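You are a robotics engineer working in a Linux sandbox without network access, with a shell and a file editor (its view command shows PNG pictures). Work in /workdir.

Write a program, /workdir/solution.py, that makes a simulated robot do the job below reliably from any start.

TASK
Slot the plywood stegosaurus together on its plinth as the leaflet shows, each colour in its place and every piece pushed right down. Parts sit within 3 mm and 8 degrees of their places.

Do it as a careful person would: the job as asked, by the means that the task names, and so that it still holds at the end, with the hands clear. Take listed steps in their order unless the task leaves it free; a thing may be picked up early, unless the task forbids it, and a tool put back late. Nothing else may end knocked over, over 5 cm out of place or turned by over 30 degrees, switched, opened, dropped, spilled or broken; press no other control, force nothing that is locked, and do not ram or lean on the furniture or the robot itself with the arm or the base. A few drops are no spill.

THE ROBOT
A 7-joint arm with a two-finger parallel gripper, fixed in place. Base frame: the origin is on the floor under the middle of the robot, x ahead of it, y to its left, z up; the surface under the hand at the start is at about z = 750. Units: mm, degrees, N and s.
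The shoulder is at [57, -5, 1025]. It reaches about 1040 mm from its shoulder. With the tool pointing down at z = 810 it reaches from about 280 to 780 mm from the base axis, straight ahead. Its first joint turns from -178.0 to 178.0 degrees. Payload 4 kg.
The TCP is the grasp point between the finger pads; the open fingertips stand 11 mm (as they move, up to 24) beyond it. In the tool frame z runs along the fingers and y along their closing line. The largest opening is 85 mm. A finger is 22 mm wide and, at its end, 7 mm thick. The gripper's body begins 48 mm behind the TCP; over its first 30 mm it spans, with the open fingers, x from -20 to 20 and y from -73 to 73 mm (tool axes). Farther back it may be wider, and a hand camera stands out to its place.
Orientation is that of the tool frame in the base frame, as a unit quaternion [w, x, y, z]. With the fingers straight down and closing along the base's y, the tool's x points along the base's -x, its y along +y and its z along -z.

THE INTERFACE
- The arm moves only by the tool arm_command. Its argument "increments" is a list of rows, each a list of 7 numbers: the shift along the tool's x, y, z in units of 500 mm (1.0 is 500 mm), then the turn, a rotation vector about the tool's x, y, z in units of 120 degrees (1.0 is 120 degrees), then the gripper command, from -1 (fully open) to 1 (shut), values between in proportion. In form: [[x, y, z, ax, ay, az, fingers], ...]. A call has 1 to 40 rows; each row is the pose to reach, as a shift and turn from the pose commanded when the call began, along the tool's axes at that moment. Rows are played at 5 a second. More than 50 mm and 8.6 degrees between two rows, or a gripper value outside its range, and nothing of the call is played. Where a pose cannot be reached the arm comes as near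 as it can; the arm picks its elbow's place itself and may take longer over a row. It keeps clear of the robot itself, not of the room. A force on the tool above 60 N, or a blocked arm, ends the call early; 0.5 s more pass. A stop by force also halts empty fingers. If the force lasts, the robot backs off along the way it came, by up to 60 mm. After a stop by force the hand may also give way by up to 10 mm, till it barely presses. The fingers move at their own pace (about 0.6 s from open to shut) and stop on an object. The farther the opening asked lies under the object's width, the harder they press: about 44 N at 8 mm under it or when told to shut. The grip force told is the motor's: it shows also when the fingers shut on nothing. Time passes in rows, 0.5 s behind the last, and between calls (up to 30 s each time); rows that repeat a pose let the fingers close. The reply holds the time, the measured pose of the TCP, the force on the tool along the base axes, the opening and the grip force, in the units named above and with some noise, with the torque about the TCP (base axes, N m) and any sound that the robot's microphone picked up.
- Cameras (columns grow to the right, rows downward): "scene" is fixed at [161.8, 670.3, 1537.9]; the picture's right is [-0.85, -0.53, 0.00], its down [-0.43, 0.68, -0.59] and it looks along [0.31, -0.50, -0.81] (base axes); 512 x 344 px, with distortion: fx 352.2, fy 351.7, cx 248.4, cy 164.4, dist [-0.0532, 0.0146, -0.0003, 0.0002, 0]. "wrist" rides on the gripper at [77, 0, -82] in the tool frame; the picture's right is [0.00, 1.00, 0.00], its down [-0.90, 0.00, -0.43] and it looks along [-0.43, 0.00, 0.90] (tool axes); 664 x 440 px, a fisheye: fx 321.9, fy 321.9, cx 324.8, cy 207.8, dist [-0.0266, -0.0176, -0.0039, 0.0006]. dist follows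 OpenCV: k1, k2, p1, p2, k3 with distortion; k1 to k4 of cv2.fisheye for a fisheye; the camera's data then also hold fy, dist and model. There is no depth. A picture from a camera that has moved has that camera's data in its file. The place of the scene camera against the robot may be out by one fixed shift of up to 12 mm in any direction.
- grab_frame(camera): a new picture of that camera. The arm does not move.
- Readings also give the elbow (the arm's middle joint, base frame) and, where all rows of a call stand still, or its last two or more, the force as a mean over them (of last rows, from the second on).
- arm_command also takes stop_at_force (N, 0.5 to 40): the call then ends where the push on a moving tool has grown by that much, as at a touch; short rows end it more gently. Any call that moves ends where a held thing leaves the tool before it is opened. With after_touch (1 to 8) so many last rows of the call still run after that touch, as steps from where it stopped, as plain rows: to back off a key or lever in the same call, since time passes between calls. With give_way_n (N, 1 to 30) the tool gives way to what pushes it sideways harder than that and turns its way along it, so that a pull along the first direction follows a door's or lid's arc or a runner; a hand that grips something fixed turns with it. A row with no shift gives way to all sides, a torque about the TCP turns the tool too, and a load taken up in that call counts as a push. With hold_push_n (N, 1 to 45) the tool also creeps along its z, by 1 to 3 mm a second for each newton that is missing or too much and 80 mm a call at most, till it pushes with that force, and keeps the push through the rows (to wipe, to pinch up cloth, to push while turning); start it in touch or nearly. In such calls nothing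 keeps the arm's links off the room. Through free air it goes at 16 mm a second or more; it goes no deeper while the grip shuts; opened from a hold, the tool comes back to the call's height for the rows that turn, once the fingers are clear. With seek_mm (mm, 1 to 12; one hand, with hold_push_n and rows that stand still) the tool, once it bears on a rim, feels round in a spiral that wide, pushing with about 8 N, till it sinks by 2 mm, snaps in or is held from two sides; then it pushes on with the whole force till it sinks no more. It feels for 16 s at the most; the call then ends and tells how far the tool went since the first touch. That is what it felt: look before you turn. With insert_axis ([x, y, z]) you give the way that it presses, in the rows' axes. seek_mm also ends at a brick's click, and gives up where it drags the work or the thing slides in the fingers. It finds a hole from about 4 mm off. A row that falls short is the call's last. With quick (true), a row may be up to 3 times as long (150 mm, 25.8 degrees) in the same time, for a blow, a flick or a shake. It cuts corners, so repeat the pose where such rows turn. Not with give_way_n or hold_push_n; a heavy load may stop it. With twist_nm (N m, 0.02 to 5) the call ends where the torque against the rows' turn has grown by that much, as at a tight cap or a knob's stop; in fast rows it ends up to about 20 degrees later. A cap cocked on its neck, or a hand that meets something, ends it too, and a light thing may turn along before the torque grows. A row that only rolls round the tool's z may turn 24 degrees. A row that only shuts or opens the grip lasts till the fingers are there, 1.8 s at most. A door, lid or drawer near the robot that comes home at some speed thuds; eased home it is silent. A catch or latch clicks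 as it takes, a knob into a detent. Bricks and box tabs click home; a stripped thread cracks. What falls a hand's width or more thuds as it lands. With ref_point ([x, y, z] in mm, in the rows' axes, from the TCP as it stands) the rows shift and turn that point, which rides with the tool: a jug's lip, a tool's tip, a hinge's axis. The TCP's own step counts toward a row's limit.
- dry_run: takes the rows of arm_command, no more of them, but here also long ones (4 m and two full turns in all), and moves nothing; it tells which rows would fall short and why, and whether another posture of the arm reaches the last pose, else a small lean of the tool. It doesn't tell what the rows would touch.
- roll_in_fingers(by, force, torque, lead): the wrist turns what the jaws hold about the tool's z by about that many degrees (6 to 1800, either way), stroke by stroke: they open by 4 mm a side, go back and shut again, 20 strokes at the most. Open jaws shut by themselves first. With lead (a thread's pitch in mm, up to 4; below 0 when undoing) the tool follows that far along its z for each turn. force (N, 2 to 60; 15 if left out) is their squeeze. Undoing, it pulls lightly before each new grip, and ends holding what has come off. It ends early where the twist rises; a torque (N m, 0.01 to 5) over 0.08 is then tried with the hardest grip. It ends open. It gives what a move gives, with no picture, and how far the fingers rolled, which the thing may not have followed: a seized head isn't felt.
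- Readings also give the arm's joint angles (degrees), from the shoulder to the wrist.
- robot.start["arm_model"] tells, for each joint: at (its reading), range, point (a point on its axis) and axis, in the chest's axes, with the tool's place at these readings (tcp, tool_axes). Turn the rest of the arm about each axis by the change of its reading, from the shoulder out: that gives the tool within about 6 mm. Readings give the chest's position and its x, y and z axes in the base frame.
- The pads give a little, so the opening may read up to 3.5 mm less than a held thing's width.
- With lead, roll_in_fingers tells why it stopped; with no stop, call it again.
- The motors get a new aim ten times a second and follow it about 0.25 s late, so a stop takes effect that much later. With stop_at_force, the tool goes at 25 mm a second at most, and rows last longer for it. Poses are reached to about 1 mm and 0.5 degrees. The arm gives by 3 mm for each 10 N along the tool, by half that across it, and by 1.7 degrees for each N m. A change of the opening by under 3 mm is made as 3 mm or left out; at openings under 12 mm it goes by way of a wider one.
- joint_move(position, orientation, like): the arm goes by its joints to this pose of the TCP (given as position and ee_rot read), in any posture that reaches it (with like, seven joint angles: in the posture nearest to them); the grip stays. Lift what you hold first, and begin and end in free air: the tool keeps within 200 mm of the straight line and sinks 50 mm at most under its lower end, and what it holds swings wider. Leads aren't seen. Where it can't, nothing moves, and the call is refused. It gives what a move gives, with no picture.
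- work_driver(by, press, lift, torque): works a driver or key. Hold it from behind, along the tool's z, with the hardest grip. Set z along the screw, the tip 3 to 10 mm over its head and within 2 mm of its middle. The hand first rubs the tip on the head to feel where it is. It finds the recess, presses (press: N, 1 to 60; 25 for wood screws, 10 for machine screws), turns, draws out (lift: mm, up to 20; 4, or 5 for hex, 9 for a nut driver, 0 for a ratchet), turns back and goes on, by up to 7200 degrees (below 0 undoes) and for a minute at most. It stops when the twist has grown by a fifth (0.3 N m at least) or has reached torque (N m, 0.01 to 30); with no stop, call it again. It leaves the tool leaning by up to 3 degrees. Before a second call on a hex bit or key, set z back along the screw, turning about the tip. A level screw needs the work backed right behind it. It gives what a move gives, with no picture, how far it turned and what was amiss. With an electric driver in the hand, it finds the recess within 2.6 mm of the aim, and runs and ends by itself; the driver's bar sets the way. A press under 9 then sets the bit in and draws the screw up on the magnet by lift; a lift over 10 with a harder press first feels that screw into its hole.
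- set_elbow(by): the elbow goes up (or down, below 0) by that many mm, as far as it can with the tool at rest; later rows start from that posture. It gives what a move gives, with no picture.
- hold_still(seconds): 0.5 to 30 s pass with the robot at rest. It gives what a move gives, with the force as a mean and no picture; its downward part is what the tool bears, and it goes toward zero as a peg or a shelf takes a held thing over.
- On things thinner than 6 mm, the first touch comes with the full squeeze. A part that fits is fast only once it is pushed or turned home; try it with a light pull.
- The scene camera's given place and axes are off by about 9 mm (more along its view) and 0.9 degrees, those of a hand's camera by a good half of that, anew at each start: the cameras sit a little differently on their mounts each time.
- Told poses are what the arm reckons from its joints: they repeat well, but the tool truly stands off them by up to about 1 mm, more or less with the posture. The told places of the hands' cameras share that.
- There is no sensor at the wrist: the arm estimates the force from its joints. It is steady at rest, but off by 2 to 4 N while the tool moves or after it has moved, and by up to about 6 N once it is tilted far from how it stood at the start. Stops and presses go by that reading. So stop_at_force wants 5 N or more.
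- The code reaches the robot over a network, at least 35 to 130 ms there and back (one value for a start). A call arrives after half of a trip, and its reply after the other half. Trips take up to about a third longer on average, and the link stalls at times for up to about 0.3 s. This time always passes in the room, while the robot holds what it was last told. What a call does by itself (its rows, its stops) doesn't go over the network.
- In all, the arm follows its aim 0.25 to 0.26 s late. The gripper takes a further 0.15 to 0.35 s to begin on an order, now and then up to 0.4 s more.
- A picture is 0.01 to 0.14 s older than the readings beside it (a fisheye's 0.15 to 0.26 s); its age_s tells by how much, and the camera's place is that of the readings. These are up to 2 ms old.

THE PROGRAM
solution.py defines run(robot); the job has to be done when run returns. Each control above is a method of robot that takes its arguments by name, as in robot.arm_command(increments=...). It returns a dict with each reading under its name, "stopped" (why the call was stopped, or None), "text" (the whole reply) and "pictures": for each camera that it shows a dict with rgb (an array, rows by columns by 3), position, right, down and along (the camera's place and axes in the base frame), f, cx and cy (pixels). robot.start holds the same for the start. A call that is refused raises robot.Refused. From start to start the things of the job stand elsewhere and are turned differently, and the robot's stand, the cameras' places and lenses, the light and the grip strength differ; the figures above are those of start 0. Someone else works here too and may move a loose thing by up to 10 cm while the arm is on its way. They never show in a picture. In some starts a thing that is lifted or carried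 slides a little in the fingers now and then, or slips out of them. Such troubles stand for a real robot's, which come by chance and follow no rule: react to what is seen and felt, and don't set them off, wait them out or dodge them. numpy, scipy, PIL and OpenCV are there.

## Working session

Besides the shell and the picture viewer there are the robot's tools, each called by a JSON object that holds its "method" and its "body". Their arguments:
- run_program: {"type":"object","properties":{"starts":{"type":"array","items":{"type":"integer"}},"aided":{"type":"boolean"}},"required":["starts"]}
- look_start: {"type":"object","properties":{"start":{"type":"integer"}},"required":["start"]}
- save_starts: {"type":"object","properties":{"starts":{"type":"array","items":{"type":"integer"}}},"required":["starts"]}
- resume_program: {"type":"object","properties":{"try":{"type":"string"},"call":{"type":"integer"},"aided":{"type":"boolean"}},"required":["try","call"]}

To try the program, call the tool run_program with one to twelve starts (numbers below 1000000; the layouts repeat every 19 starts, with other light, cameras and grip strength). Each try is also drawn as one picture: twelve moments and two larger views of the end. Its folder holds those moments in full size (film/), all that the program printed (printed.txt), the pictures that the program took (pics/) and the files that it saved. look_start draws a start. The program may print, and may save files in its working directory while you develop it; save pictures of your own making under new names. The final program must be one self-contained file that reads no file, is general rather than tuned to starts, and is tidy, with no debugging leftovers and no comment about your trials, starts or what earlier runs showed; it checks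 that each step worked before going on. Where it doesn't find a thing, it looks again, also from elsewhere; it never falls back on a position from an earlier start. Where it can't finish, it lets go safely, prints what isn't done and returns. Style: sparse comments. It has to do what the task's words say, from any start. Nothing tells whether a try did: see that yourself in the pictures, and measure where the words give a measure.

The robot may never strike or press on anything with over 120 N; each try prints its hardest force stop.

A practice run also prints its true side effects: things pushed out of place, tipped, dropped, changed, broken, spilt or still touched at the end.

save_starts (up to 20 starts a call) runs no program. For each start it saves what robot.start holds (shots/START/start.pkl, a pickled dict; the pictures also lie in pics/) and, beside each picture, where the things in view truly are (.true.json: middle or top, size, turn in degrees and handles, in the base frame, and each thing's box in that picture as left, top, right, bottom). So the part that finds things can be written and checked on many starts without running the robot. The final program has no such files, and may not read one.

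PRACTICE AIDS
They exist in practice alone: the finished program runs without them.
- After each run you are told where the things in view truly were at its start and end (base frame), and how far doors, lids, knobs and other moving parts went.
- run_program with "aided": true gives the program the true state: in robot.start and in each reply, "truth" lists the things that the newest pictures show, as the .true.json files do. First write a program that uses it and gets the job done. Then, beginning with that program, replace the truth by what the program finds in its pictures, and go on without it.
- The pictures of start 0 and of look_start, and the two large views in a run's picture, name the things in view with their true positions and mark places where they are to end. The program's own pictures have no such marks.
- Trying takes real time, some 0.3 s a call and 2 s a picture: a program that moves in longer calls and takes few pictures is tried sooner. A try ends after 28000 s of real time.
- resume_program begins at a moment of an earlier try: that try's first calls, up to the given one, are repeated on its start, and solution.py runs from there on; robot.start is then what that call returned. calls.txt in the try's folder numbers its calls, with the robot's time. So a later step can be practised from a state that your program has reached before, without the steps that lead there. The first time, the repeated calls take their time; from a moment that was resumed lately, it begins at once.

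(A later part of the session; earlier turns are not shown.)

```bash
cd /workdir; cat src/b_see.py
```

```text
# ---------------------------------------------------------------- things

HAND = "hand"
CAMERA_PLACE = np.array([77.0, 0.0, -82.0])


class Thing:
    """T is its pose on what it rides on: the hand, another thing or nothing."""

    def __init__(self, name, shape, colour, T=None):
        self.name, self.shape, self.colour, self.T, self.on = name, shape, colour, T, None

    def at(self, view=None):
        if self.on is None:
            return self.T
        return (view.tool if self.on is HAND else self.on.at(view)) @ self.T

    def root(self):
        return self.on.root() if isinstance(self.on, Thing) else self

    def middle(self):
        return apply(self.at(), self.shape.middle)


def fingertip(opening):
    """How far the fingertips stand beyond the TCP."""
    return np.sqrt(57.15 ** 2 - (opening / 2 - 6) ** 2) - 32.9


def hand_boxes(opening):
    """Low and high corners in the tool frame: first the fingers, then the palm, then camera and wrist."""
    tip, y = fingertip(opening), opening / 2
    finger = [((-11, y, tip - 38), (11, y + 7.5, tip)), ((-9, y, tip - 40), (9, y + 14, tip - 12)),
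              ((-14, y, tip - 50), (14, y + 24, tip - 30)), ((-20, y * 0.6, -80), (20, y + 33, tip - 44)),
              ((-20, 0, -100), (20, 73, -46))]
    other = [((a[0], -b[1], a[2]), (b[0], -a[1], b[2])) for a, b in finger]
    rest = [((-38, -45, -150), (38, 45, -72)), ((35, -40, -125), (118, 40, -66)), ((-48, -48, -340), (88, 48, -140))]
    return np.array([b for pair in zip(finger, other) for b in pair] + rest, float)


# ---------------------------------------------------------------- seeing

# hue, its tolerance, least and most saturation, once the board is made grey
COLOURS = {
    "red": (4, 10, 0.55, 2), "orange": (24, 10, 0.62, 2), "yellow": (51, 13, 0.58, 2),
    "green": (126, 20, 0.40, 2), "teal": (181, 16, 0.42, 2), "blue": (220, 15, 0.45, 2),
    "purple": (266, 18, 0.33, 2), "pink": (331, 15, 0.27, 2), "wood": (39, 19, 0.29, 0.72),
    "white": (0, 999, -1, 0.2), "paper": (0, 999, -1, 0.14), "any": (0, 999, 0.38, 2),
}


def ramp(x):
    return np.clip(x + 0.5, 0, 1)


def likeness(rgb, colour):
    """How well balanced pixels (the board is 1, 1, 1) match a colour, from 0 to 1."""
    hue, width, low, high = COLOURS[colour]
    h, s, v = np.moveaxis(cv2.cvtColor(np.maximum(rgb, 0) / 4, cv2.COLOR_RGB2HSV), -1, 0)
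    away = np.abs((h - hue + 180) % 360 - 180)
    if colour == "white":
        around = cv2.medianBlur(np.clip(v * 500, 1, 255).astype(np.uint8), 41) / 500
        bright = ramp((v / around - 1.11) / 0.1)
    else:
        bright = ramp((4 * v - (1.1 if colour == "paper" else 0.16)) / 0.1)
    return ramp((width - away) / (0.5 * width)) * ramp((s - low) / 0.12) * ramp((high - s) / 0.1) * bright


def sample(image, uv):
    flat = np.asarray(uv, np.float32).reshape(-1, 2)
    count = len(flat)
    flat = np.resize(flat, (count // 512 + 1, 512, 2))
    got = cv2.remap(image, flat[..., 0].copy(), flat[..., 1].copy(), cv2.INTER_LINEAR)
    return got.reshape(-1, *image.shape[2:])[:count].reshape(*np.shape(uv)[:-1], *image.shape[2:])


class Camera:
    """mount is how the hand camera sits off its told place, tint the colour that it gives the board."""

    def __init__(self):
        self.mount, self.tint = np.eye(4), None

    def balanced(self, rgb):
        pixels = rgb[::3, ::3].reshape(-1, 3)
        pixels = pixels[(pixels.max(1) < 240) & (pixels.min(1) > 70)]
        grey = self.tint
        if grey is None:
            middle = cv2.blur(rgb, (5, 5))[10:-140:8, 120:-120:8].reshape(-1, 3) + 1
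            shares = middle / middle.sum(1)[:, None]
            alike = (norm(shares - shares[::10, None]) < 0.012).sum(1)
            grey = middle[::10][alike.argmax()]
        for _ in range(2):
            share = pixels / grey
            plain = pixels[share.min(1) > 0.91 * share.max(1)]
            if len(plain) > 100:
                grey = np.median(plain, axis=0)
        if self.tint is None:
            self.tint = grey
        return rgb / grey


class View:
    """A picture of the hand camera; error is how the arm stood off its reading."""

    def __init__(self, picture, camera, tool, opening):
        self.picture, self.mount, self.tool, self.opening = picture, camera.mount, tool, opening
        axes = np.array([picture["right"], picture["down"], picture["along"]], float).T
        self.told = pose(picture["position"], Rotation.from_matrix(axes).as_matrix())
        self.error = np.zeros(6)
        rgb = np.asarray(picture["rgb"], np.float32)
        self.size = np.array(rgb.shape[1::-1])
        self.rgb = camera.balanced(rgb)
        self.hand = np.zeros(rgb.shape[:2], np.uint8)
        for low, high in hand_boxes(opening)[:-2]:
            self.paint(self.hand, apply(tool, low + (high - low) * LATTICE))
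        self.hand = cv2.dilate(self.hand, np.ones((5, 5), np.uint8))

    def frame(self):
        T = self.told @ self.mount
        return pose(T[:3, 3] + self.error[:3], turn(*self.error[3:]) @ T[:3, :3])

    def project(self, points):
        p, k = self.picture, self.picture["dist"]
        q = apply(inv(self.frame()), points)
        r = np.hypot(q[..., 0], q[..., 1]) + 1e-9
        t = np.minimum(np.arctan2(r, q[..., 2]), 1.3)
        d = t * np.polyval([k[3], k[2], k[1], k[0], 1], t * t)
        return q[..., :2] * (d / r)[..., None] * [p["f"], p["fy"]] + [p["cx"], p["cy"]]

    def shows(self, uv, margin=4):
        inside = ((uv > margin) & (uv < self.size - margin)).all(-1)
        return inside & (norm(uv - [self.picture["cx"], self.picture["cy"]]) < self.size[0] * 0.49 - margin)

    def paint(self, mask, points):
        cv2.fillConvexPoly(mask, cv2.convexHull(self.project(points).round().astype(np.int32)), 1)

    def unhidden(self, points, things):
        eye = self.frame()[:3, 3]
        ray = eye - points
        ray /= norm(ray)[:, None]
        seen = np.ones(len(points), bool)
        back = inv(self.tool)
        local, lens = apply(back, points), apply(back, eye)
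        for low, high in hand_boxes(self.opening)[:-2]:
            enter, leave = crossing(local, lens - local, low - [1.2, 0, 0], high + [1.2, 0, 1])
            seen &= enter >= leave
        for thing in things:
            T = thing.at(self)
            near = seen & (norm(np.cross(apply(T, thing.shape.middle) - points, ray)) < thing.shape.radius)
            if near.any():
                back = inv(T)
                seen[near] = ~thing.shape.blocks(apply(back, points[near]), apply(back, eye))
        return seen


def visible_edges(view, thing, others):
    """Points on the edges that the view should show, with their outward normals in the picture."""
    shape, T = thing.shape, thing.at(view)
    ray = apply(inv(T), view.frame()[:3, 3]) - shape.points
    ray /= norm(ray)[:, None]
    c1, c2 = (ray * shape.face1).sum(1), (ray * shape.face2).sum(1)
    bend = (shape.face1 * shape.face2).sum(1)
    outline = (c1 > 0) != (c2 > 0)
    keep = outline | ((c1 > 0) & ((bend < 0.97) | (bend > 0.9999)))
    out = (shape.face1 + shape.face2) / 2
    points = apply(T, shape.points)
    keep &= view.shows(view.project(points))
    if keep.any():
        keep[keep] = view.unhidden(apply(T, (shape.points + 0.25 * out + 0.1 * ray)[keep]),
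                                   [thing] + [o for o in others if o is not thing])
    points, R = points[keep], T[:3, :3]
    uv = view.project(points)
    along = view.project(points + 0.1 * shape.along[keep] @ R.T) - uv
    across = along[:, ::-1] * [1, -1] / (norm(along)[:, None] + 1e-9)
    side = view.project(points + 0.1 * out[keep] @ R.T) - uv
    across *= np.where((across * side).sum(1) < 0, -1, 1)[:, None]
    weight = np.minimum(norm(along) / 0.2, 1)
    return np.flatnonzero(keep), uv, across, outline[keep], weight


def find_edges(view, thing, edges, reach):
    """Searches across each expected edge for the real one."""
    _, uv, across, outline, weight = edges
    k = np.arange(-reach - 2.5, reach + 2.6, 0.5)
    line = uv[:, None] + across[:, None] * k[:, None]
    along = across[:, None, ::-1] * [1, -1]
    rgb = sum(sample(view.rgb, line + s * along) for s in (-0.8, 0, 0.8)) / 3
    slope = norm(rgb[:, 3:] - rgb[:, :-3])
    middle, before, after = slope[:, 3:-3], slope[:, 2:-4], slope[:, 4:-2]
    where = (k[3:] + k[:-3])[3:-3] / 2
    score = np.minimum(middle, 0.3) + 0.1 * middle
    if thing.colour != "white":
        own = likeness(rgb, thing.colour)
        inner, outer = own[:, :-9], own[:, 9:]
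        if thing.colour == "wood":
            score = score * (0.1 + np.maximum(inner, outer))
        else:
            score = score * np.where(outline[:, None], inner * (1.25 - outer), inner * outer)
    score = score * (middle >= before) * (middle > after) * (middle > 0.05) * np.exp(-(where / reach) ** 2)
    rows, best = np.arange(len(uv)), score.argmax(1)
    a, b, c = before[rows, best], middle[rows, best], after[rows, best]
    found = where[best] + np.clip(0.25 * (a - c) / np.minimum(a - 2 * b + c, -1e-6), -0.25, 0.25)
    return uv + across * found[:, None], weight * np.minimum(score[rows, best] / 0.1, 1) * (score[rows, best] > 0.015)


BLUR = 0.5
MOUNT_PLAY = np.array([10, 10, 10, 1.0, 1.0, 1.0])
ARM_PLAY = np.array([0.25, 0.25, 0.25, 0.04, 0.04, 0.04])


def fit(views, plays, others, reaches=(6, 4, 2.5, 1.5), calibrate=False):
    """Moves the things in plays, with all that sits on them, till their edges lie on those in the views."""
    roots = list(plays)
    members = [(i, t) for i, root in enumerate(roots)
               for t in [root] + [o for o in others if o is not root and o.colour and o.root() is root]]
    mount, first = views[0].mount, 6 * len(roots)
    spread = [plays[t] for t in roots] + ([MOUNT_PLAY] + [ARM_PLAY] * len(views)) * calibrate
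    spread = np.maximum(np.concatenate(spread), 1e-3)
    moved = np.zeros(len(spread))
    if calibrate:
        moved[first:] = np.r_[offset(np.eye(4), mount), np.ravel([v.error for v in views])]
    for reach in reaches:
        matches = []
        for j, view in enumerate(views):
            for i, thing in members:
                edges = visible_edges(view, thing, others)
                if len(edges[0]) > 3:
                    local = apply(inv(roots[i].at(view)) @ thing.at(view), thing.shape.points[edges[0]])
                    matches.append((j, i, local, *edges[2:4], *find_edges(view, thing, edges, reach)))
        for _ in range(3):
            H, g = np.diag(spread ** -2), moved / spread ** 2
            for j, i, local, across, outline, target, weight in matches:
                view, T = views[j], roots[i].at(views[j])
                points = apply(T, local)
                uv = view.project(points + 0.01 * np.eye(4, 3)[:, None])
                miss = ((uv[3] - target) * across).sum(1)
                pull = 100 * ((uv[:3] - uv[3]) * across).sum(2).T
                J = [pull @ T[:3, :3], np.radians(np.cross(local, pull @ T[:3, :3]))]
                columns = np.arange(6) + 6 * i
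                if calibrate:
                    C = view.frame()
                    swing = -np.radians(np.cross(points - C[:3, 3], pull))
                    J += [-pull @ C[:3, :3], swing @ C[:3, :3], -pull, swing]
                    columns = np.r_[columns, np.arange(6) + first, np.arange(6) + first + 6 + 6 * j]
                J = np.hstack(J)
                w = weight / (1 + (miss / (0.3 * reach)) ** 2) / max(1.0, reach / 4) ** 2
                # blur makes a whole outline look a little wider or narrower, which says nothing of the pose
                W = np.vstack([J.T, miss]) * w
                swell = W @ outline
                normal = W @ np.c_[J, miss] - np.outer(swell, swell) / (w @ outline + BLUR ** -2)
                H[np.ix_(columns, columns)] += normal[:-1, :-1]
                g[columns] += normal[:-1, -1]
            d = -np.linalg.solve(H, g)
            moved += d
            d = d.reshape(-1, 6)
            for root, change in zip(roots, d):
                root.T = root.T @ step(change)
            if calibrate:
                mount[:] = mount @ step(d[len(roots)])
                for view, change in zip(views, d[len(roots) + 1:]):
                    view.error += change


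def agreement(views, thing, others):
    """The share of the thing's outline that the views bear out."""
    good, total = 0.0, 2.0
    for view in views:
        edges = visible_edges(view, thing, others)
        if len(edges[0]) > 3:
            target, weight = find_edges(view, thing, edges, 2)
            use = edges[4] * (edges[3] | (thing.colour == "wood"))
            met = (weight > 0) & (norm(target - edges[1]) < 1.1)
            inside = sample(view.rgb, edges[1] - 1.5 * edges[2])[None]
            covered = likeness(inside, "any")[0] * (1 - likeness(inside, thing.colour)[0] * (thing.colour != "white"))
            good += (use * met).sum()
            total += (use * np.maximum(met, 1 - 0.7 * covered)).sum()
    return good / total


def unlike(a, b):
    change = np.log((a + 0.1) / (b + 0.1))
    light = change.mean(-1)
    return 2 * norm(change - light[..., None]) + 0.5 * np.abs(light)


def slide(first, view, piece, others):
    """How far the piece has slid down in the fingers since the first view, by the look of its narrow edge."""
    shape, grip, down = piece.shape, piece.T, -view.tool[2, :3]
    others = [t for t in others if t is not piece]
    across = np.outer([-0.5, 0, 0.5], [0, shape.half, 0])
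    eye = apply(inv(first.tool @ grip), first.frame()[:3, 3])
    slant = ((eye - shape.band) * shape.band_out).sum(1) / norm(eye - shape.band)
    front = (slant > 0.05) & ~shape.blocks(shape.band + 0.2 * shape.band_out, eye)
    band, slant = (shape.band[front, None] + across).reshape(-1, 3), np.repeat(slant[front], 3)

    def seen(picture, by):
        points = apply(picture.tool @ shifted(grip, down * by), band)
        uv = picture.project(points)
        return uv, sample(picture.rgb, uv), picture.shows(uv) * picture.unhidden(points, others)

    _, before, shown = seen(first, 0)
    slides, costs = np.arange(-1, 26, 0.5), []
    for by in slides:
        uv, now, visible = seen(view, by)
        weight = slant * shown * visible + 1e-6
        gain = np.average(before.mean(1), weights=weight) / np.average(now.mean(1), weights=weight)
        cost = np.average(np.clip(unlike(now * gain, before), 0.15, 0.8), weights=weight)
        for outward in (-1, 1):
            end = (outward * uv[1::3, 1]).argmax() * 3 + np.arange(3)
            inner, outer = (sample(view.rgb, uv[end] + [0, outward * d]) for d in (-1.5, 1.5))
            if visible[end].any():
                cost -= 0.1 * np.minimum(unlike(inner, outer), 1)[visible[end]].mean()
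        costs.append(cost + 0.002 * min(abs(by), 8))
    return slides[np.argmin(costs)]


# ---------------------------------------------------------------- searching

AREA = np.array([[200.0, -400.0], [1000.0, 800.0]])
FREE_PLAY = np.full(6, 4.0)


def sliding(T, shift=4.0, yaw=5.0):
    """The play, in its own axes, of a thing that rests on a level surface."""
    up = np.abs(T[2, :3])
    return np.r_[0.3 + shift * (1 - up), 0.3 + yaw * up]


class Evidence:
    """Tells for points in space how well all views bear out a colour there, known things aside."""

    def __init__(self, views, colour, known):
        self.views, self.colour, self.maps = views, colour, []
        for view in views:
            hidden = view.hand.copy()
            for thing in known:
                view.paint(hidden, apply(thing.at(view), thing.shape.points))
            own = likeness(view.rgb, colour)
            against = (1 - own) * (1 - 0.75 * likeness(view.rgb, "any")) * (0.4 if colour in ("white", "paper") else 0.8)
            self.maps.append(np.dstack([own, against]).astype(np.float32) * (1 - hidden[..., None]))

    def level(self, low, high, cell, z):
        x, y = np.meshgrid(np.arange(low[0], high[0], cell), np.arange(low[1], high[1], cell), indexing="ij")
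        points = np.dstack([x, y, np.full_like(x, z)])
        support, unopposed = 0.0, 1.0
        for view, image in zip(self.views, self.maps):
            uv = view.project(points)
            own, against = np.moveaxis(sample(image, uv), -1, 0) * view.shows(uv)
            support, unopposed = support + own, unopposed * (1 - against)
        return np.minimum(support / min(len(self.views), 2), 1) * unopposed

    def patches(self, heights, cell=3.0):
        """Connected patches of the colour at these heights, as ground points."""
        filled = np.max([self.level(*AREA, cell, z) for z in heights], axis=0) > 0.4
        count, labels = cv2.connectedComponents(cv2.dilate(filled.astype(np.uint8), np.ones((3, 3), np.uint8)))
        patches = [AREA[0] + cell * np.argwhere(filled & (labels == i)) for i in range(1, count)]
        return [p for p in patches if len(p) > 5]

    def placings(self, shape, centre, slack):
        """Resting poses near the centre in which the colour fills the shape and stops at it, the best first."""
        cell, levels, found = 2.5, {}, []
        slack = int(slack / cell)
        half = int(shape.radius / cell) + slack + 5
        yaws = np.linspace(0, 360, int(1.2 * shape.radius), endpoint=False)
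        shifts = np.mgrid[-slack:slack + 1, -slack:slack + 1].reshape(2, -1).T
        around = (shape.points + 6 * (shape.face1 + shape.face2))[::len(shape.points) // 60]
        for rest in rests(shape):
            inner = shape.inner
            if self.colour == "white":
                above = inner + 3.5 * rest[2, :3]
                inner = inner[~shape.covers(above[:, ::2]) | (np.abs(above[:, 1]) > shape.half)]
            inner = inner[:70]
            points = apply(rest, np.vstack([inner, around]))
            weights = np.r_[np.full(len(inner), 1 / len(inner)), np.full(len(around), -0.7 / len(around))]
            rows = np.round((points[:, 2] - BOARD_Z - 3) / 4.5).astype(int)
            for row in set(rows) - set(levels):
                levels[row] = self.level(centre - half * cell, centre + (half + 0.5) * cell, cell,
                                         BOARD_Z + 3 + 4.5 * row)
            stack = np.array([levels[row] for row in rows], np.float32)
            scores = []
            for yaw in yaws:
                at = np.round(points @ turn(z=yaw)[:2].T / cell).astype(int)[:, None] + shifts + half
                scores.append(weights @ stack[np.arange(len(rows))[:, None], at[..., 0], at[..., 1]])
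            scores = np.array(scores)
            for _ in range(2):
                i, j = np.unravel_index(scores.argmax(), scores.shape)
                found.append((scores[i, j], pose((*(centre + cell * shifts[j]), 0), turn(z=yaws[i])) @ rest))
                scores[np.cos(np.radians(yaws - yaws[i])) > 0.5] = -1
        return sorted(found, key=lambda f: -f[0])


def resting(shape, R, ground=BOARD_Z):
    """The pose in which the shape, so turned, lies on the ground with its middle over the origin."""
    middle = R @ shape.middle
    return pose((-middle[0], -middle[1], ground - (shape.corners @ R[2]).min()), R)


def rests(shape):
    if shape is PLINTH:
        return [resting(shape, np.eye(3))]
    ways = [np.eye(3), turn(x=90)] + [turn(x=-90)] * (shape in (HEAD, BODY))
    ways += [turn(y=a) for a in (-90, 155, 180) if shape is HEAD]
    return [resting(shape, R, ground) for ground in (BOARD_Z, TABLE_Z) for R in ways]


def search(views, thing, known, near):
    """Looks for the thing anywhere in the views, from near outward; gives its pose or None."""
    shape, evidence = thing.shape, Evidence(views, thing.colour, known)
    best, most = None, 0.6
    upright = np.arange(31, 54, 5) if thing.colour == "white" else shape.high[2] * np.array([0.45, 0.6])
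    spots = []
    for heights in (BOARD_Z + upright, [TABLE_Z + 3, BOARD_Z + 3]):
        circles = [cv2.minEnclosingCircle(p.astype(np.float32)) for p in evidence.patches(heights)]
        circles = [c for c in circles if (0.8 if shape is PLINTH else 0.25) < c[1] / shape.radius < 2]
        spots += sorted(circles, key=lambda c: norm(c[0] - near[:2]))[:5]
    for centre, size in sorted(spots, key=lambda c: norm(c[0] - near[:2]) // 150):
        placings = evidence.placings(shape, np.array(centre), 16 + 0.4 * abs(size - shape.radius))
        for fill, T in placings[:10 if shape is HEAD else 4]:
            if fill > max(0.2, 0.7 * placings[0][0]):
                trial = Thing(thing.name, shape, thing.colour, T)
                fit(views, {trial: FREE_PLAY if shape is PLINTH else sliding(T)}, known, (8, 5, 3, 2, 1.5))
                share = agreement(views, trial, known)
                log("      trial", thing.name, round(fill, 2), round(share, 2), trial.middle(), trial.T[2, :3])
                if share > most:
                    best, most = trial.T, share
        if most > 0.72:
            break
    return best


def shift_mount(views, places):
    """The camera's shift on its mount that makes one thing's places, seen in several views, agree."""
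    rows = [np.c_[np.eye(3, 2), -view.frame()[:3, :3]] for view in views]
    solved = np.linalg.lstsq(np.vstack(rows), np.ravel([T[:3, 3] - BOARD_Z * UP for T in places]), rcond=None)[0]
    views[0].mount[:] = views[0].mount @ pose(solved[2:])
    return pose((*solved[:2], BOARD_Z), turn(z=heading(places[0]) % 180))


def find_leaflet(views, plinth):
    """The leaflet leans back from the near edge of the white that it hides of the table."""
    for patch in sorted(Evidence(views, "paper", []).patches([TABLE_Z], 5.0), key=len, reverse=True):
        away = patch - plinth.T[:2, 3]
        away = away[away @ -plinth.T[:2, 1] > 135]
        if len(away) > 300:
            yaw = max(np.arange(0, 360), key=lambda a: np.percentile(away @ turn(z=a)[:2, 0], 0.5))
            near = np.percentile(away @ turn(z=yaw)[:2, 0], 0.5)
            T = pose((*plinth.T[:2, 3], TABLE_Z), turn(z=yaw)) @ pose((near - 5, 0, 0))
            return [Thing("leaflet", LEAFLET, None, T)]
    return []
```

```bash
cd /workdir; cat src/c_arm.py src/d_plan.py
```

```text
# ---------------------------------------------------------------- moving

DOWN = np.diag([-1.0, 1.0, -1.0])


class Trouble(Exception):
    """A step did not go as planned; the caller looks again and decides."""


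class Kinematics:
    def __init__(self, start):
        model = start["arm_model"]
        self.chest = pose(start["chest position"], np.array(start["chest axes"], float).T)
        self.zero, self.limits = np.array(model["at"]), np.array(model["range"])
        self.points, self.axes = np.array(model["point"]), np.array(model["axis"])
        self.axes /= norm(self.axes)[:, None]
        self.tool = pose(model["tcp"], Rotation.from_matrix(np.array(model["tool_axes"]).T).as_matrix())
        self.shoulder = apply(self.chest, [*self.points[0, :2], self.points[1, 2]])
        self.hand_length = norm(self.points[5] - model["tcp"])
        self.span = norm(self.points[3] - self.points[1]) + norm(self.points[5] - self.points[3])

    def forward(self, q):
        T, points, axes = self.chest, [], []
        turns = Rotation.from_rotvec(self.axes * (q - self.zero)[:, None], degrees=True).as_matrix()
        for p, a, R in zip(self.points, self.axes, turns):
            points.append(apply(T, p))
            axes.append(T[:3, :3] @ a)
            T = T @ pose(p - R @ p, R)
        return T @ self.tool, np.array(points), np.array(axes)

    def spare_reach(self, T):
        return self.span - norm(T[:3, 3] - self.hand_length * T[:3, 2] - self.shoulder)

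    def posture(self, T):
        """Joint angles for the pose with the elbow up, or None."""
        if self.spare_reach(T) < 8:
            return None
        wrist = T[:3, 3] - self.hand_length * T[:3, 2] - self.shoulder
        swing = np.degrees(np.arctan2(wrist[1], wrist[0]))
        roll = np.degrees(np.arctan2(-T[0, 1], T[1, 1]))
        q = np.array([swing, 35, 0, 80, 0, 65, (roll - swing) % 360 - 180])
        free = [0, 1, 3, 4, 5, 6]
        for _ in range(40):
            now, points, axes = self.forward(q)
            miss = np.r_[(T[:3, 3] - now[:3, 3]) / 300, np.radians(rotvec(T[:3, :3] @ now[:3, :3].T))]
            if norm(miss) < 2e-3:
                q = (q + 180) % 360 - 180
                return q if (q > self.limits[:, 0] + 6).all() and (q < self.limits[:, 1] - 6).all() else None
            J = np.hstack([np.cross(axes, now[:3, 3] - points) / 300, axes]).T[:, free]
            d = np.degrees(np.linalg.solve(J.T @ J + 1e-4 * np.eye(6), J.T @ miss))
            q[free] += d * min(1, 20 / np.abs(d).max())
        return None

    def within_reach(self, T):
        inward = (self.shoulder - T[:3, 3]) * [1, 1, 0]
        for _ in range(100):
            if self.spare_reach(T) > 12:
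                break
            T = shifted(T, 4 * inward / norm(inward))
        return T

    def sweep(self, A, B):
        """A way from A to B that the joints can follow, or None."""
        a, b = self.posture(A), self.posture(B)
        if a is None or b is None:
            return None
        if np.abs(b - a).max() < 12:
            return [A, B]
        return [A] + [self.forward(a + (b - a) * s)[0] for s in np.linspace(0, 1, 9)[1:-1]] + [B]


def facing(yaw, lean=0.0):
    """Tool axes: turned about the vertical, then leaning so that the camera rises."""
    return turn(z=yaw) @ DOWN @ turn(y=lean)


def paced(way, pace):
    """Poses along the way, about pace mm apart, with an easy start and end."""
    legs = [offset(A, B) for A, B in zip(way, way[1:])]
    cost = np.cumsum([0] + [max(norm(d[:3]) / pace, norm(d[3:]) / 7, 1e-6) for d in legs])
    count = int(np.ceil(cost[-1]))
    speed = np.r_[0.5, np.ones(count - 1), 0.5] if count > 2 else np.ones(count)
    marks = np.interp(np.cumsum(speed) / speed.sum() * cost[-1], cost, np.arange(len(way)))
    return [way[int(m)] @ step(legs[int(m)] * (m % 1)) for m in marks[:-1]] + [way[-1]]


class Arm:
    """tool is the measured pose, aim the one last commanded."""

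    def __init__(self, robot):
        self.robot, self.kin = robot, Kinematics(robot.start)
        self.camera, self.fingers = Camera(), -1.0
        self.random = np.random.default_rng(0)
        self.take(robot.start)
        self.aim = self.tool

    def take(self, reply):
        w, x, y, z = reply["ee_rot"]
        self.tool = pose(reply["position"], Rotation.from_quat([x, y, z, w]).as_matrix())
        self.force = np.array(reply["contact_force"], float)
        self.opening, self.joints = reply["opening"], np.array(reply["joint angles"], float)
        self.stopped = reply["stopped"]
        note(self, reply)

    def play(self, poses, **options):
        """Goes through the poses; tells whether it got to the last."""
        while poses:
            steps = [offset(self.aim, T) for T in poses[:40]]
            far = [i for i, d in enumerate(steps) if norm(d[:3]) > 480 or norm(d[3:]) > 115]
            count = far[0] if far else len(steps)
            rows = [[float(v) for v in (*(d[:3] / 500), *(d[3:] / 120), self.fingers)] for d in steps[:count]]
            self.take(self.robot.arm_command(increments=rows, **options))
            self.aim, poses = poses[count - 1], poses[count:]
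            miss = offset(self.aim, self.tool)
            if self.stopped or norm(miss[:3]) > 5 or norm(miss[3:]) > 2:
                self.aim = self.tool
                return False
        return True

    def go(self, T, pace=35.0, rest=0, **options):
        return self.play(paced([self.aim, T], pace) + [T] * rest, **options)

    def settle(self, T, within=0.4):
        """The joints stick by some tenths of a millimetre, so come at the pose anew till it is met."""
        if norm(offset(self.aim, T)) > 0.05:
            self.go(T, pace=10, rest=3)
        for tries in range(9):
            miss = self.tool[:3, 3] - T[:3, 3]
            if norm(miss * [1, 1, 0.4]) < within * (1 + tries / 8):
                break
            self.aim = shifted(self.aim, 0.3 * miss)
            angle = self.random.uniform(0, 2 * np.pi)
            aside = shifted(T, [1.5 * np.cos(angle), 1.5 * np.sin(angle), 1.0])
            self.play([aside] * 2 + [T] * 4)

    def swing(self, T):
        x, y, z, w = Rotation.from_matrix(T[:3, :3]).as_quat()
        self.take(self.robot.joint_move(position=T[:3, 3].tolist(), orientation=[float(v) for v in (w, x, y, z)],
                                        like=self.kin.posture(T).tolist()))
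        self.aim = self.tool if self.stopped else T

    def set_fingers(self, opening):
        self.fingers = 1 - 2 * opening / 85
        self.play([self.aim] * 3)

    def look(self):
        reply = self.robot.grab_frame(camera="wrist")
        view = View(reply["pictures"]["wrist"], self.camera, self.tool, self.opening)
        keep(view, self, reply)
        return view


# ---------------------------------------------------------------- planning

APPROACH = 50.0
HOVER = 16.0
HALF_TURN = pose(axes=turn(z=180))


def box_gap(points, low, high):
    out = np.maximum(low - points, points - high)
    return (norm(np.maximum(out, 0)) + np.minimum(out.max(-1), 0)).min(initial=30.0)


class Room:
    """What the hand and its load have to keep clear of."""

    def __init__(self, things, kin):
        self.kin = kin
        self.points = np.vstack([np.zeros((0, 3))] + [apply(t.at(), t.shape.skin) for t in things])

    def clearance(self, T, opening, held=None):
        boxes = hand_boxes(opening)
        local = apply(inv(T), self.points)
        near = local[((local > boxes[:, 0].min(0) - 30) & (local < boxes[:, 1].max(0) + 30)).all(1)]
        gap = box_gap(near[:, None], boxes[:, 0], boxes[:, 1])
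        gap = min(gap, T[2, 3] + (boxes * T[2, :3]).min(1).sum(1).min() - TABLE_Z)
        if held:
            local = apply(inv(held.T), local)
            gap = min(gap, box_gap(local, held.shape.low, held.shape.high),
                      apply(T @ held.T, held.shape.corners)[:, 2].min() - TABLE_Z)
        return gap

    def route(self, A, B, opening, held=None):
        """The lowest clear way from A to B, as stretches to be run one after another."""
        ends = [(T[:3, 3], self.clearance(T, opening, held)) for T in (A, B)]

        def clear(T):
            wanted = min([16] + [gap + 0.2 * norm(T[:3, 3] - place) for place, gap in ends])
            return self.clearance(T, opening, held) > wanted - 1.5

        for height in np.arange(min(A[2, 3], B[2, 3]), 1160, 15):
            a, b = (self.kin.within_reach(shifted(T, UP * max(height - T[2, 3], 0))) for T in (A, B))
            stretches = [[A, a], self.kin.sweep(a, b), [b, B]]
            if stretches[1] and all(clear(T) for way in stretches for T in paced(way, 20)):
                return [way for way in stretches if norm(offset(way[0], way[-1])) > 0.01]
        raise Trouble("no clear way")

    def strain(self, T, opening, rise):
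        """What speaks against working at this pose and rising from it; inf where it can't be done."""
        q = self.kin.posture(T)
        if q is None or self.kin.spare_reach(shifted(T, UP * rise)) < 12:
            return np.inf
        gap = min(self.clearance(shifted(T, UP * up), opening) for up in np.linspace(0, rise, 4))
        if gap < 0.7 or abs(q[6]) > 160:
            return np.inf
        return max(3.5 - gap, 0) + max(abs(q[6]) - 115, 0) / 12


def gape(shape):
    return 2 * shape.half + (20 if shape is HEAD else 13)


def face_grip(shape, floor, side, lean):
    """The tool's pose on an upright piece, with the pads on its faces."""
    R = facing(side, lean)
    tips = np.array([shape.centre[0] + 8 * R[0, 2], 0, floor + 11 * abs(R[2, 0])])
    return pose(tips - fingertip(2 * shape.half) * R[:, 2], R)


def seating_grip(T, seat, goal, now, then):
    """The best grip and half turn that take a piece from T to the goal, with their cost."""
    shape, best = seat.shape, (np.inf, None, None)
    flips = [np.eye(4)] + [HALF_TURN] * (shape not in (HEAD, BODY))
    for lean in (0, 10, -10, 20, 30, -20, 40, -30, 50, -40):
        cost = max(lean / 10, -lean / 7)
        for side in (0, 180):
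            if cost < best[0]:
                G = face_grip(shape, seat.floor, side, lean)
                taking = cost + now.strain(T @ G, gape(shape), APPROACH)
                for flip in flips:
                    if taking < best[0]:
                        total = taking + then.strain(goal @ flip @ G, gape(shape), seat.travel + HOVER + 10)
                        total += norm(rotvec(inv(T) @ goal @ flip)) / 400
                        best = min(best, (total, G, flip), key=lambda b: b[0])
    return best
```

```bash
cd /workdir; cat src/e_job.py dev/hooks.py dev/lib.py; cat dev/ll.sh; cat build.sh
```

```text
# ---------------------------------------------------------------- the job

HELD_PLAY = np.array([1.0, 0.3, 1.5, 0.3, 1.0, 0.3])
MATE_PLAY = np.array([1.5, 1.5, 1.0, 0.7, 0.7, 0.7])
CRUISE_Z = 1020.0


def squared(T):
    """A piece's pose in the hand once the pads have pressed it into their plane."""
    y = np.array([0.0, np.sign(T[1, 1]), 0.0])
    x = T[:3, 0] * [1, 0, 1] / norm(T[::2, 0])
    return pose(T[:3, 3] * [1, 0, 1], np.array([x, y, np.cross(x, y)]).T)


class Job:
    def __init__(self, robot):
        self.arm = Arm(robot)
        self.seats = leaflet_steps()
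        self.plinth = Thing("plinth", PLINTH, "wood")
        self.pieces = [Thing(seat.name, seat.shape, seat.colour) for seat in self.seats]
        self.body = self.pieces[2]
        self.fixtures, self.base, self.held = [], [], None

    def known(self, *but):
        return [t for t in [self.plinth] + self.fixtures + self.pieces if t.T is not None and t not in but]

    def room(self, *but):
        return Room(self.known(self.held, *but) + self.base, self.arm.kin)

    def goal(self, seat):
        return self.plinth.T @ (self.seats[2].T if seat.mate == "body" else np.eye(4)) @ seat.T

    # -- getting about

    def move(self, T, rest=3):
        """Goes there by a clear way."""
        arm = self.arm
        for way in self.room().route(arm.aim, T, arm.opening, self.held):
            if not arm.play(paced(way, 30 if self.held else 40) + [way[-1]]):
                raise Trouble(f"stopped on the way: {arm.stopped}")
        arm.play([T] * rest)

    def fly(self, T):
        """Goes there empty-handed and high up, which also puts the elbow back on top."""
        arm = self.arm
        over = [arm.kin.within_reach(shifted(P, UP * max(CRUISE_Z - P[2, 3], 0))) for P in (arm.aim, T)]
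        self.move(over[0], rest=0)
        arm.swing(over[1])
        self.move(T)

    def look_from(self, place, yaw, lean):
        R = facing(yaw, lean)
        self.move(self.arm.kin.within_reach(pose(place - R @ CAMERA_PLACE, R)))
        return self.arm.look()

    # -- finding things

    def survey(self):
        arm, plinth = self.arm, self.plinth
        arm.set_fingers(85)
        for spot in ([560, 230, 1140], [520, 0, 1140], [480, 430, 1140]):
            R = facing(180, 20)
            arm.swing(arm.kin.within_reach(pose(spot - R @ CAMERA_PLACE, R)))
            arm.go(arm.aim, rest=2)
            views = [arm.look()]
            places = [search(views, plinth, [], arm.tool[:3, 3])]
            if places[0] is not None:
                break
        else:
            raise Trouble("no plinth in sight")
        centre = places[0][:3, 3] * [1, 1, 0]
        seeing = views[:]
        for spot, yaw, lean in (([0, 20, 1110], 270, 10), ([0, -20, 1110], 90, 10), ([20, -240, 1060], 180, 20),
                                ([-60, 0, 1100], 180, 45), ([20, 240, 1060], 180, 20)):
            views.append(self.look_from(centre + spot, yaw, lean))
            T = search(views[-1:], plinth, [], centre) if len(places) < 3 else None
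            if T is not None:
                seeing.append(views[-1])
                places.append(T)
        plinth.T = shift_mount(seeing, places)
        fit(views, {plinth: sliding(plinth.T)}, [], (8, 6, 4, 2.5), calibrate=True)
        self.fixtures = find_leaflet(views, plinth)
        for piece in sorted(self.pieces, key=lambda p: -p.shape.radius):
            piece.T = search(views, piece, self.known(), plinth.T[:3, 3])
        for piece in self.known(plinth, *self.fixtures):
            if piece.shape is not HEAD and piece.T[2, 2] > 0.9:
                self.fixtures.append(Thing("stand", LONG_STAND if piece is self.body else STAND, None, piece.T))
        fit(views, {t: sliding(t.T) for t in self.known(*self.fixtures)}, self.known(), (3, 2, 1.5), calibrate=True)
        self.base = [Thing("board", BOARD, None, plinth.T @ pose((0, 40, TABLE_Z - BOARD_Z)))]
        self.base += [Thing("cleat", CLEAT, None, plinth.T @ pose((x, y, 0))) for x in (-80, 80) for y in (-37, 37)]
        log("survey", offset(np.eye(4), arm.camera.mount), [(t.name, t.T[:3, 3].round(1)) for t in self.known(*self.fixtures)])

    def inspect(self, piece):
        """Looks at a piece from close by and from several sides."""
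        middle = piece.middle()
        views = []
        for yaw in (130, 230):
            place = middle + turn(z=yaw) @ [-50, 0, 190]
            views.append(self.look_from(place, yaw, 10))
        piece.T = search(views, piece, self.known(piece), middle)
        if piece.T is None:
            raise Trouble(f"lost sight of the {piece.name}")

    def overview(self):
        centre = self.plinth.T[:3, 3] * [1, 1, 0]
        self.arm.set_fingers(85)
        return [self.look_from(centre + spot, yaw, lean) for spot, yaw, lean in
                (([20, -240, 1080], 180, 20), ([0, -20, 1110], 90, 10), ([-60, 0, 1100], 180, 45),
                 ([0, 20, 1110], 270, 10), ([20, 240, 1080], 180, 20))]

    def review(self, near):
        views = self.overview()
        for piece in self.pieces:
            if piece.T is None:
                piece.T = search(views, piece, self.known(), near)
                log("  review", piece.name, None if piece.T is None else (piece.middle(), piece.T[2, :3])); show(self)

    # -- handling

    def pick(self, piece, G):
        arm = self.arm
        self.fly(shifted(piece.T @ G, UP * APPROACH))
        arm.set_fingers(gape(piece.shape))
        view, before = arm.look(), piece.T
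        fit([view], {piece: sliding(piece.T, 2, 3)}, self.known(), (8, 5, 3, 2, 1.5))
        share = agreement([view], piece, self.known())
        log("  pick", piece.name, offset(before, piece.T), "agree %.2f" % share); show(self)
        if share < 0.5:
            raise Trouble(f"the {piece.name} is not where it was")
        T = piece.T @ G
        arm.settle(shifted(T, UP * APPROACH), 0.6)
        if not arm.go(T, pace=8, rest=2, stop_at_force=9):
            raise Trouble(f"touched something on the way down to the {piece.name}")
        in_hand = squared(inv(arm.tool) @ piece.T)
        arm.set_fingers(0)
        if abs(arm.opening - 2 * piece.shape.half) > 2.5:
            raise Trouble(f"missed the {piece.name}")
        piece.on, piece.T, self.held = HAND, in_hand, piece
        arm.look(); show(self)
        if not arm.go(shifted(T, UP * 26), pace=8):
            raise Trouble(f"could not lift the {piece.name}")

    def sight(self, seat, flip):
        """Measures the held piece and its mate in one picture; gives the tool pose that seats it."""
        piece, view = self.held, self.arm.look()
        mate = self.body if seat.mate == "body" else self.plinth
        home, grip = mate.T, piece.T
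        fit([view], {piece: HELD_PLAY, mate: MATE_PLAY}, self.known())
        found, shares = mate.T, [agreement([view], t, self.known()) for t in (piece, mate)]
        log("  sight held", offset(grip, piece.T), "mate", offset(home, found), np.array(shares)); show(self)
        mate.T = home
        return found @ seat.T @ flip @ inv(piece.T), offset(home, found)

    def insert(self, seat, flip):
        arm, piece = self.arm, self.held
        self.move(shifted(self.goal(seat) @ flip @ inv(piece.T), UP * (seat.travel + HOVER)))
        T, _ = self.sight(seat, flip)
        for attempt in range(4):
            arm.settle(shifted(T, UP * (seat.travel + 4)))
            T, _ = self.sight(seat, flip)
            arm.settle(shifted(T, UP * (seat.travel + 4)))
            log("  at mouth", offset(T, arm.tool))
            arm.go(shifted(T, UP * (0.5 if seat.overhangs else -4)), pace=3, rest=2, stop_at_force=6)
            felt = arm.stopped
            arm.play([arm.aim] * 2)
            left = arm.tool[2, 3] - T[2, 3]
            log("  left %.1f" % left, bool(felt), arm.force)
            self.sight(seat, flip)
            if left < 8.5:
                break
            arm.go(shifted(arm.aim, UP * (seat.travel + 4 - left)), pace=4)
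        arm.set_fingers(gape(piece.shape))
        self.held, seat.piece = None, piece
        if piece is self.body:
            piece.on, piece.T = None, self.goal(seat)
        else:
            piece.on, piece.T = self.body if seat.mate == "body" else self.plinth, seat.T
        arm.go(shifted(arm.aim, UP * (seat.travel + HOVER + 10)), pace=8, rest=3)
        view = arm.look()
        log("  placed agree %.2f" % agreement([view], piece, self.known())); show(self)

    def fill(self, seat):
        used = [s.piece for s in self.seats]
        alike = [p for p in self.pieces if (p.shape, p.colour) == (seat.shape, seat.colour) and p not in used]
        self.chosen = piece = max([p for p in alike if p.T is not None], key=lambda p: norm(p.middle()[:2]), default=None)
        if piece is None:
            raise Trouble(f"no {seat.name} in sight")
        if piece.shape is HEAD:
            self.inspect(piece)
        room = self.room(piece)
        cost, G, flip = seating_grip(piece.T, seat, self.goal(seat), room, room)
        if G is None or piece.T[2, 2] < 0.9:
            raise Trouble(f"no grip on the {piece.name}")
        log("SEAT", seat.name, "cost %.1f" % cost, "lean %.0f" % np.degrees(np.arcsin(G[2, 0])))
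        self.pick(piece, G)
        self.insert(seat, flip)


def run(robot):
    job = Job(robot)
    job.survey()
    for seat in job.seats:
        for attempt in range(3):
            try:
                job.fill(seat)
                break
            except Trouble as trouble:
                print(seat.name, trouble)
                log("TROUBLE", seat.name, trouble)
                job.arm.look(); show(job)
                near = job.arm.tool[:3, 3]
                job.arm.set_fingers(30)
                if job.chosen is None or "no grip" in str(trouble):
                    break
                job.chosen.on = job.chosen.T = job.held = None
                job.review(near)
        if seat.mate == "plinth" and not seat.piece:
            break
    job.look_from(job.plinth.T[:3, 3] + [-130, 0, 260], 180, 55); show(job)


import pickle, time
np.set_printoptions(suppress=True, linewidth=200, precision=2)
KNOWN = ["time_s","position","ee_rot","contact_force","torque","opening","finger_force","joint angles","elbow","chest position","chest axes","joints allow a turn about the tool's z of", "mean force"]
_n = [0, 0, None, None]
def log(*a):
    with open("log.txt", "a") as f: print(*a, file=f)
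def note(arm, reply):
    _n[1] += 1
    log("    c%d" % (_n[1] - 1), arm.tool[:3, 3].round(1), arm.force, arm.opening, reply["time_s"], arm.joints[[2, 6]], [l for l in reply["text"].split("\n") if l.split(":")[0] not in KNOWN] or "")
def keep(view, arm, reply):
    _n[0] += 1; _n[1] += 1
    log("    view", _n[0], "c%d" % (_n[1] - 1), "cpu %.1f" % time.process_time())
    _n[2] = dict(pictures=dict(wrist=view.picture), tool=view.tool, opening=view.opening, mount=view.mount.copy(), tint=arm.camera.tint, truth=reply.get("truth"))
    _n[3] = view
    pickle.dump(_n[2], open(f"view{_n[0]}.pkl", "wb"))
def show(job):
    names = {id(v): k for k, v in globals().items() if isinstance(v, Shape)}
    _n[2]["things"] = [(t.name, names[id(t.shape)], t.colour, t.at(_n[3]), t.on is HAND) for t in job.known()]
    pickle.dump(_n[2], open(f"view{_n[0]}.pkl", "wb"))
import pickle, numpy as np, cv2, glob, json, time, re
np.set_printoptions(suppress=True,linewidth=200,precision=2)
for f in sorted(glob.glob('/workdir/src/*.py')): exec(compile(open(f).read(),f,'exec'))
from dev.show import grid, up, load
QUIET=[False]
def log(*a):
    if not QUIET[0]: print(*a)
def note(*a): pass
def keep(*a): pass
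def overlay(v,things,others=None,k=2,crop=None,hand=False):
    others=things if others is None else others
    im=up(np.ascontiguousarray(v.picture['rgb'][...,::-1]),k)
    if hand:
        for c in cv2.findContours(v.hand,cv2.RETR_LIST,cv2.CHAIN_APPROX_NONE)[0]: cv2.polylines(im,[(c*k).astype(np.int32)],True,(0,255,255))
    for t in things:
        if t.T is None: continue
        e=visible_edges(v,t,others)
        for u,o in zip(e[1],e[3]): cv2.circle(im,tuple(int(round(x*4)) for x in (u+.5)*k-.5),3,(255,255,255) if o else (0,0,0),-1,cv2.LINE_AA,2)
    if crop: im=im[int(crop[1]*k):int(crop[3]*k),int(crop[0]*k):int(crop[2]*k)]
    return im
LAY=[('plinth',PLINTH,'wood',0,0,90),('leg1',LEG,'teal',-40,190,0),('leg2',LEG,'teal',-40,245,0),('body',BODY,'green',105,10,90),('yellow',SMALL_RIB,'yellow',-40,-245,0),('orange',BIG_RIB,'orange',60,-190,0),('red',BIG_RIB,'red',-40,-300,0),('purple',SMALL_RIB,'purple',-40,-190,0),('pink1',SMALL_PLATE,'pink',-40,300,0),('blue1',BIG_PLATE,'blue',60,215,90),('blue2',BIG_PLATE,'blue',60,-265,90),('pink2',SMALL_PLATE,'pink',60,295,90),('tail',TAIL,'white',-45,-135,0)]
def world(px,py):
    return [Thing(n,s,c,pose((px+x,py+y,759),turn(z=a))) for n,s,c,x,y,a in LAY]
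PL={0:(520,245),1:(620,195),2:(620,195),3:(520,245),4:(570,245),5:(570,245),6:(570,295),7:(570,295),8:(570,245),9:(570,245),10:(570,245),11:(620,145),12:(570,345),13:(570,145),14:(570,145),15:(620,245),16:(620,145),17:(620,195),18:(570,145)}
def V(run,n,mount=None):
    d=glob.glob(f'/workdir/runs/{run:03d}_*')[0] if isinstance(run,int) else f'/workdir/runs/{run}'
    r=load(f'{d}/view{n}.pkl')
    cam=mount
    if cam is None:
        cam=Camera(); cam.mount=r['mount'].copy(); cam.tint=r.get('tint')
    v=View(r['pictures']['wrist'],cam,r['tool'],r['opening']); v.r=r
    return v
def bgr(v): return np.ascontiguousarray(v.picture['rgb'][...,::-1])
def TH(v):
    out=[]
    for n,s,c,T,h in v.r.get('things',[]):
        t=Thing(n,globals()[s],c,T)
        if h: t.on=HAND; t.T=inv(v.tool)@T
        out.append(t)
    return out
def sheet(run,ns,k=1,cols=3,crop=None,over=True,f='v/a.png'):
    ims=[]
    for n in ns:
        v=V(run,n); th=TH(v) if over else []
        im=overlay(v,[t for t in th if t.colour],th,k=max(k,1),crop=crop).copy()
        if k<1: im=cv2.resize(im,None,fx=k,fy=k,interpolation=cv2.INTER_AREA)
        cv2.putText(im,str(n),(8,24),0,.8,(0,255,255),2); ims.append(im)
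    cv2.imwrite('/workdir/'+f,grid(ims,cols))
grep -vE "^    c[0-9]|^      trial" /workdir/runs/$1_start$2/log.txt | awk '/^    view/{v=$2; next} {print "v" v, $0}' | tr -s ' ' | cut -c1-${3:-150}
cd /workdir && cat src/*.py dev/hooks.py "$@" > solution.py && python -c "import solution" && rm -rf __pycache__
```

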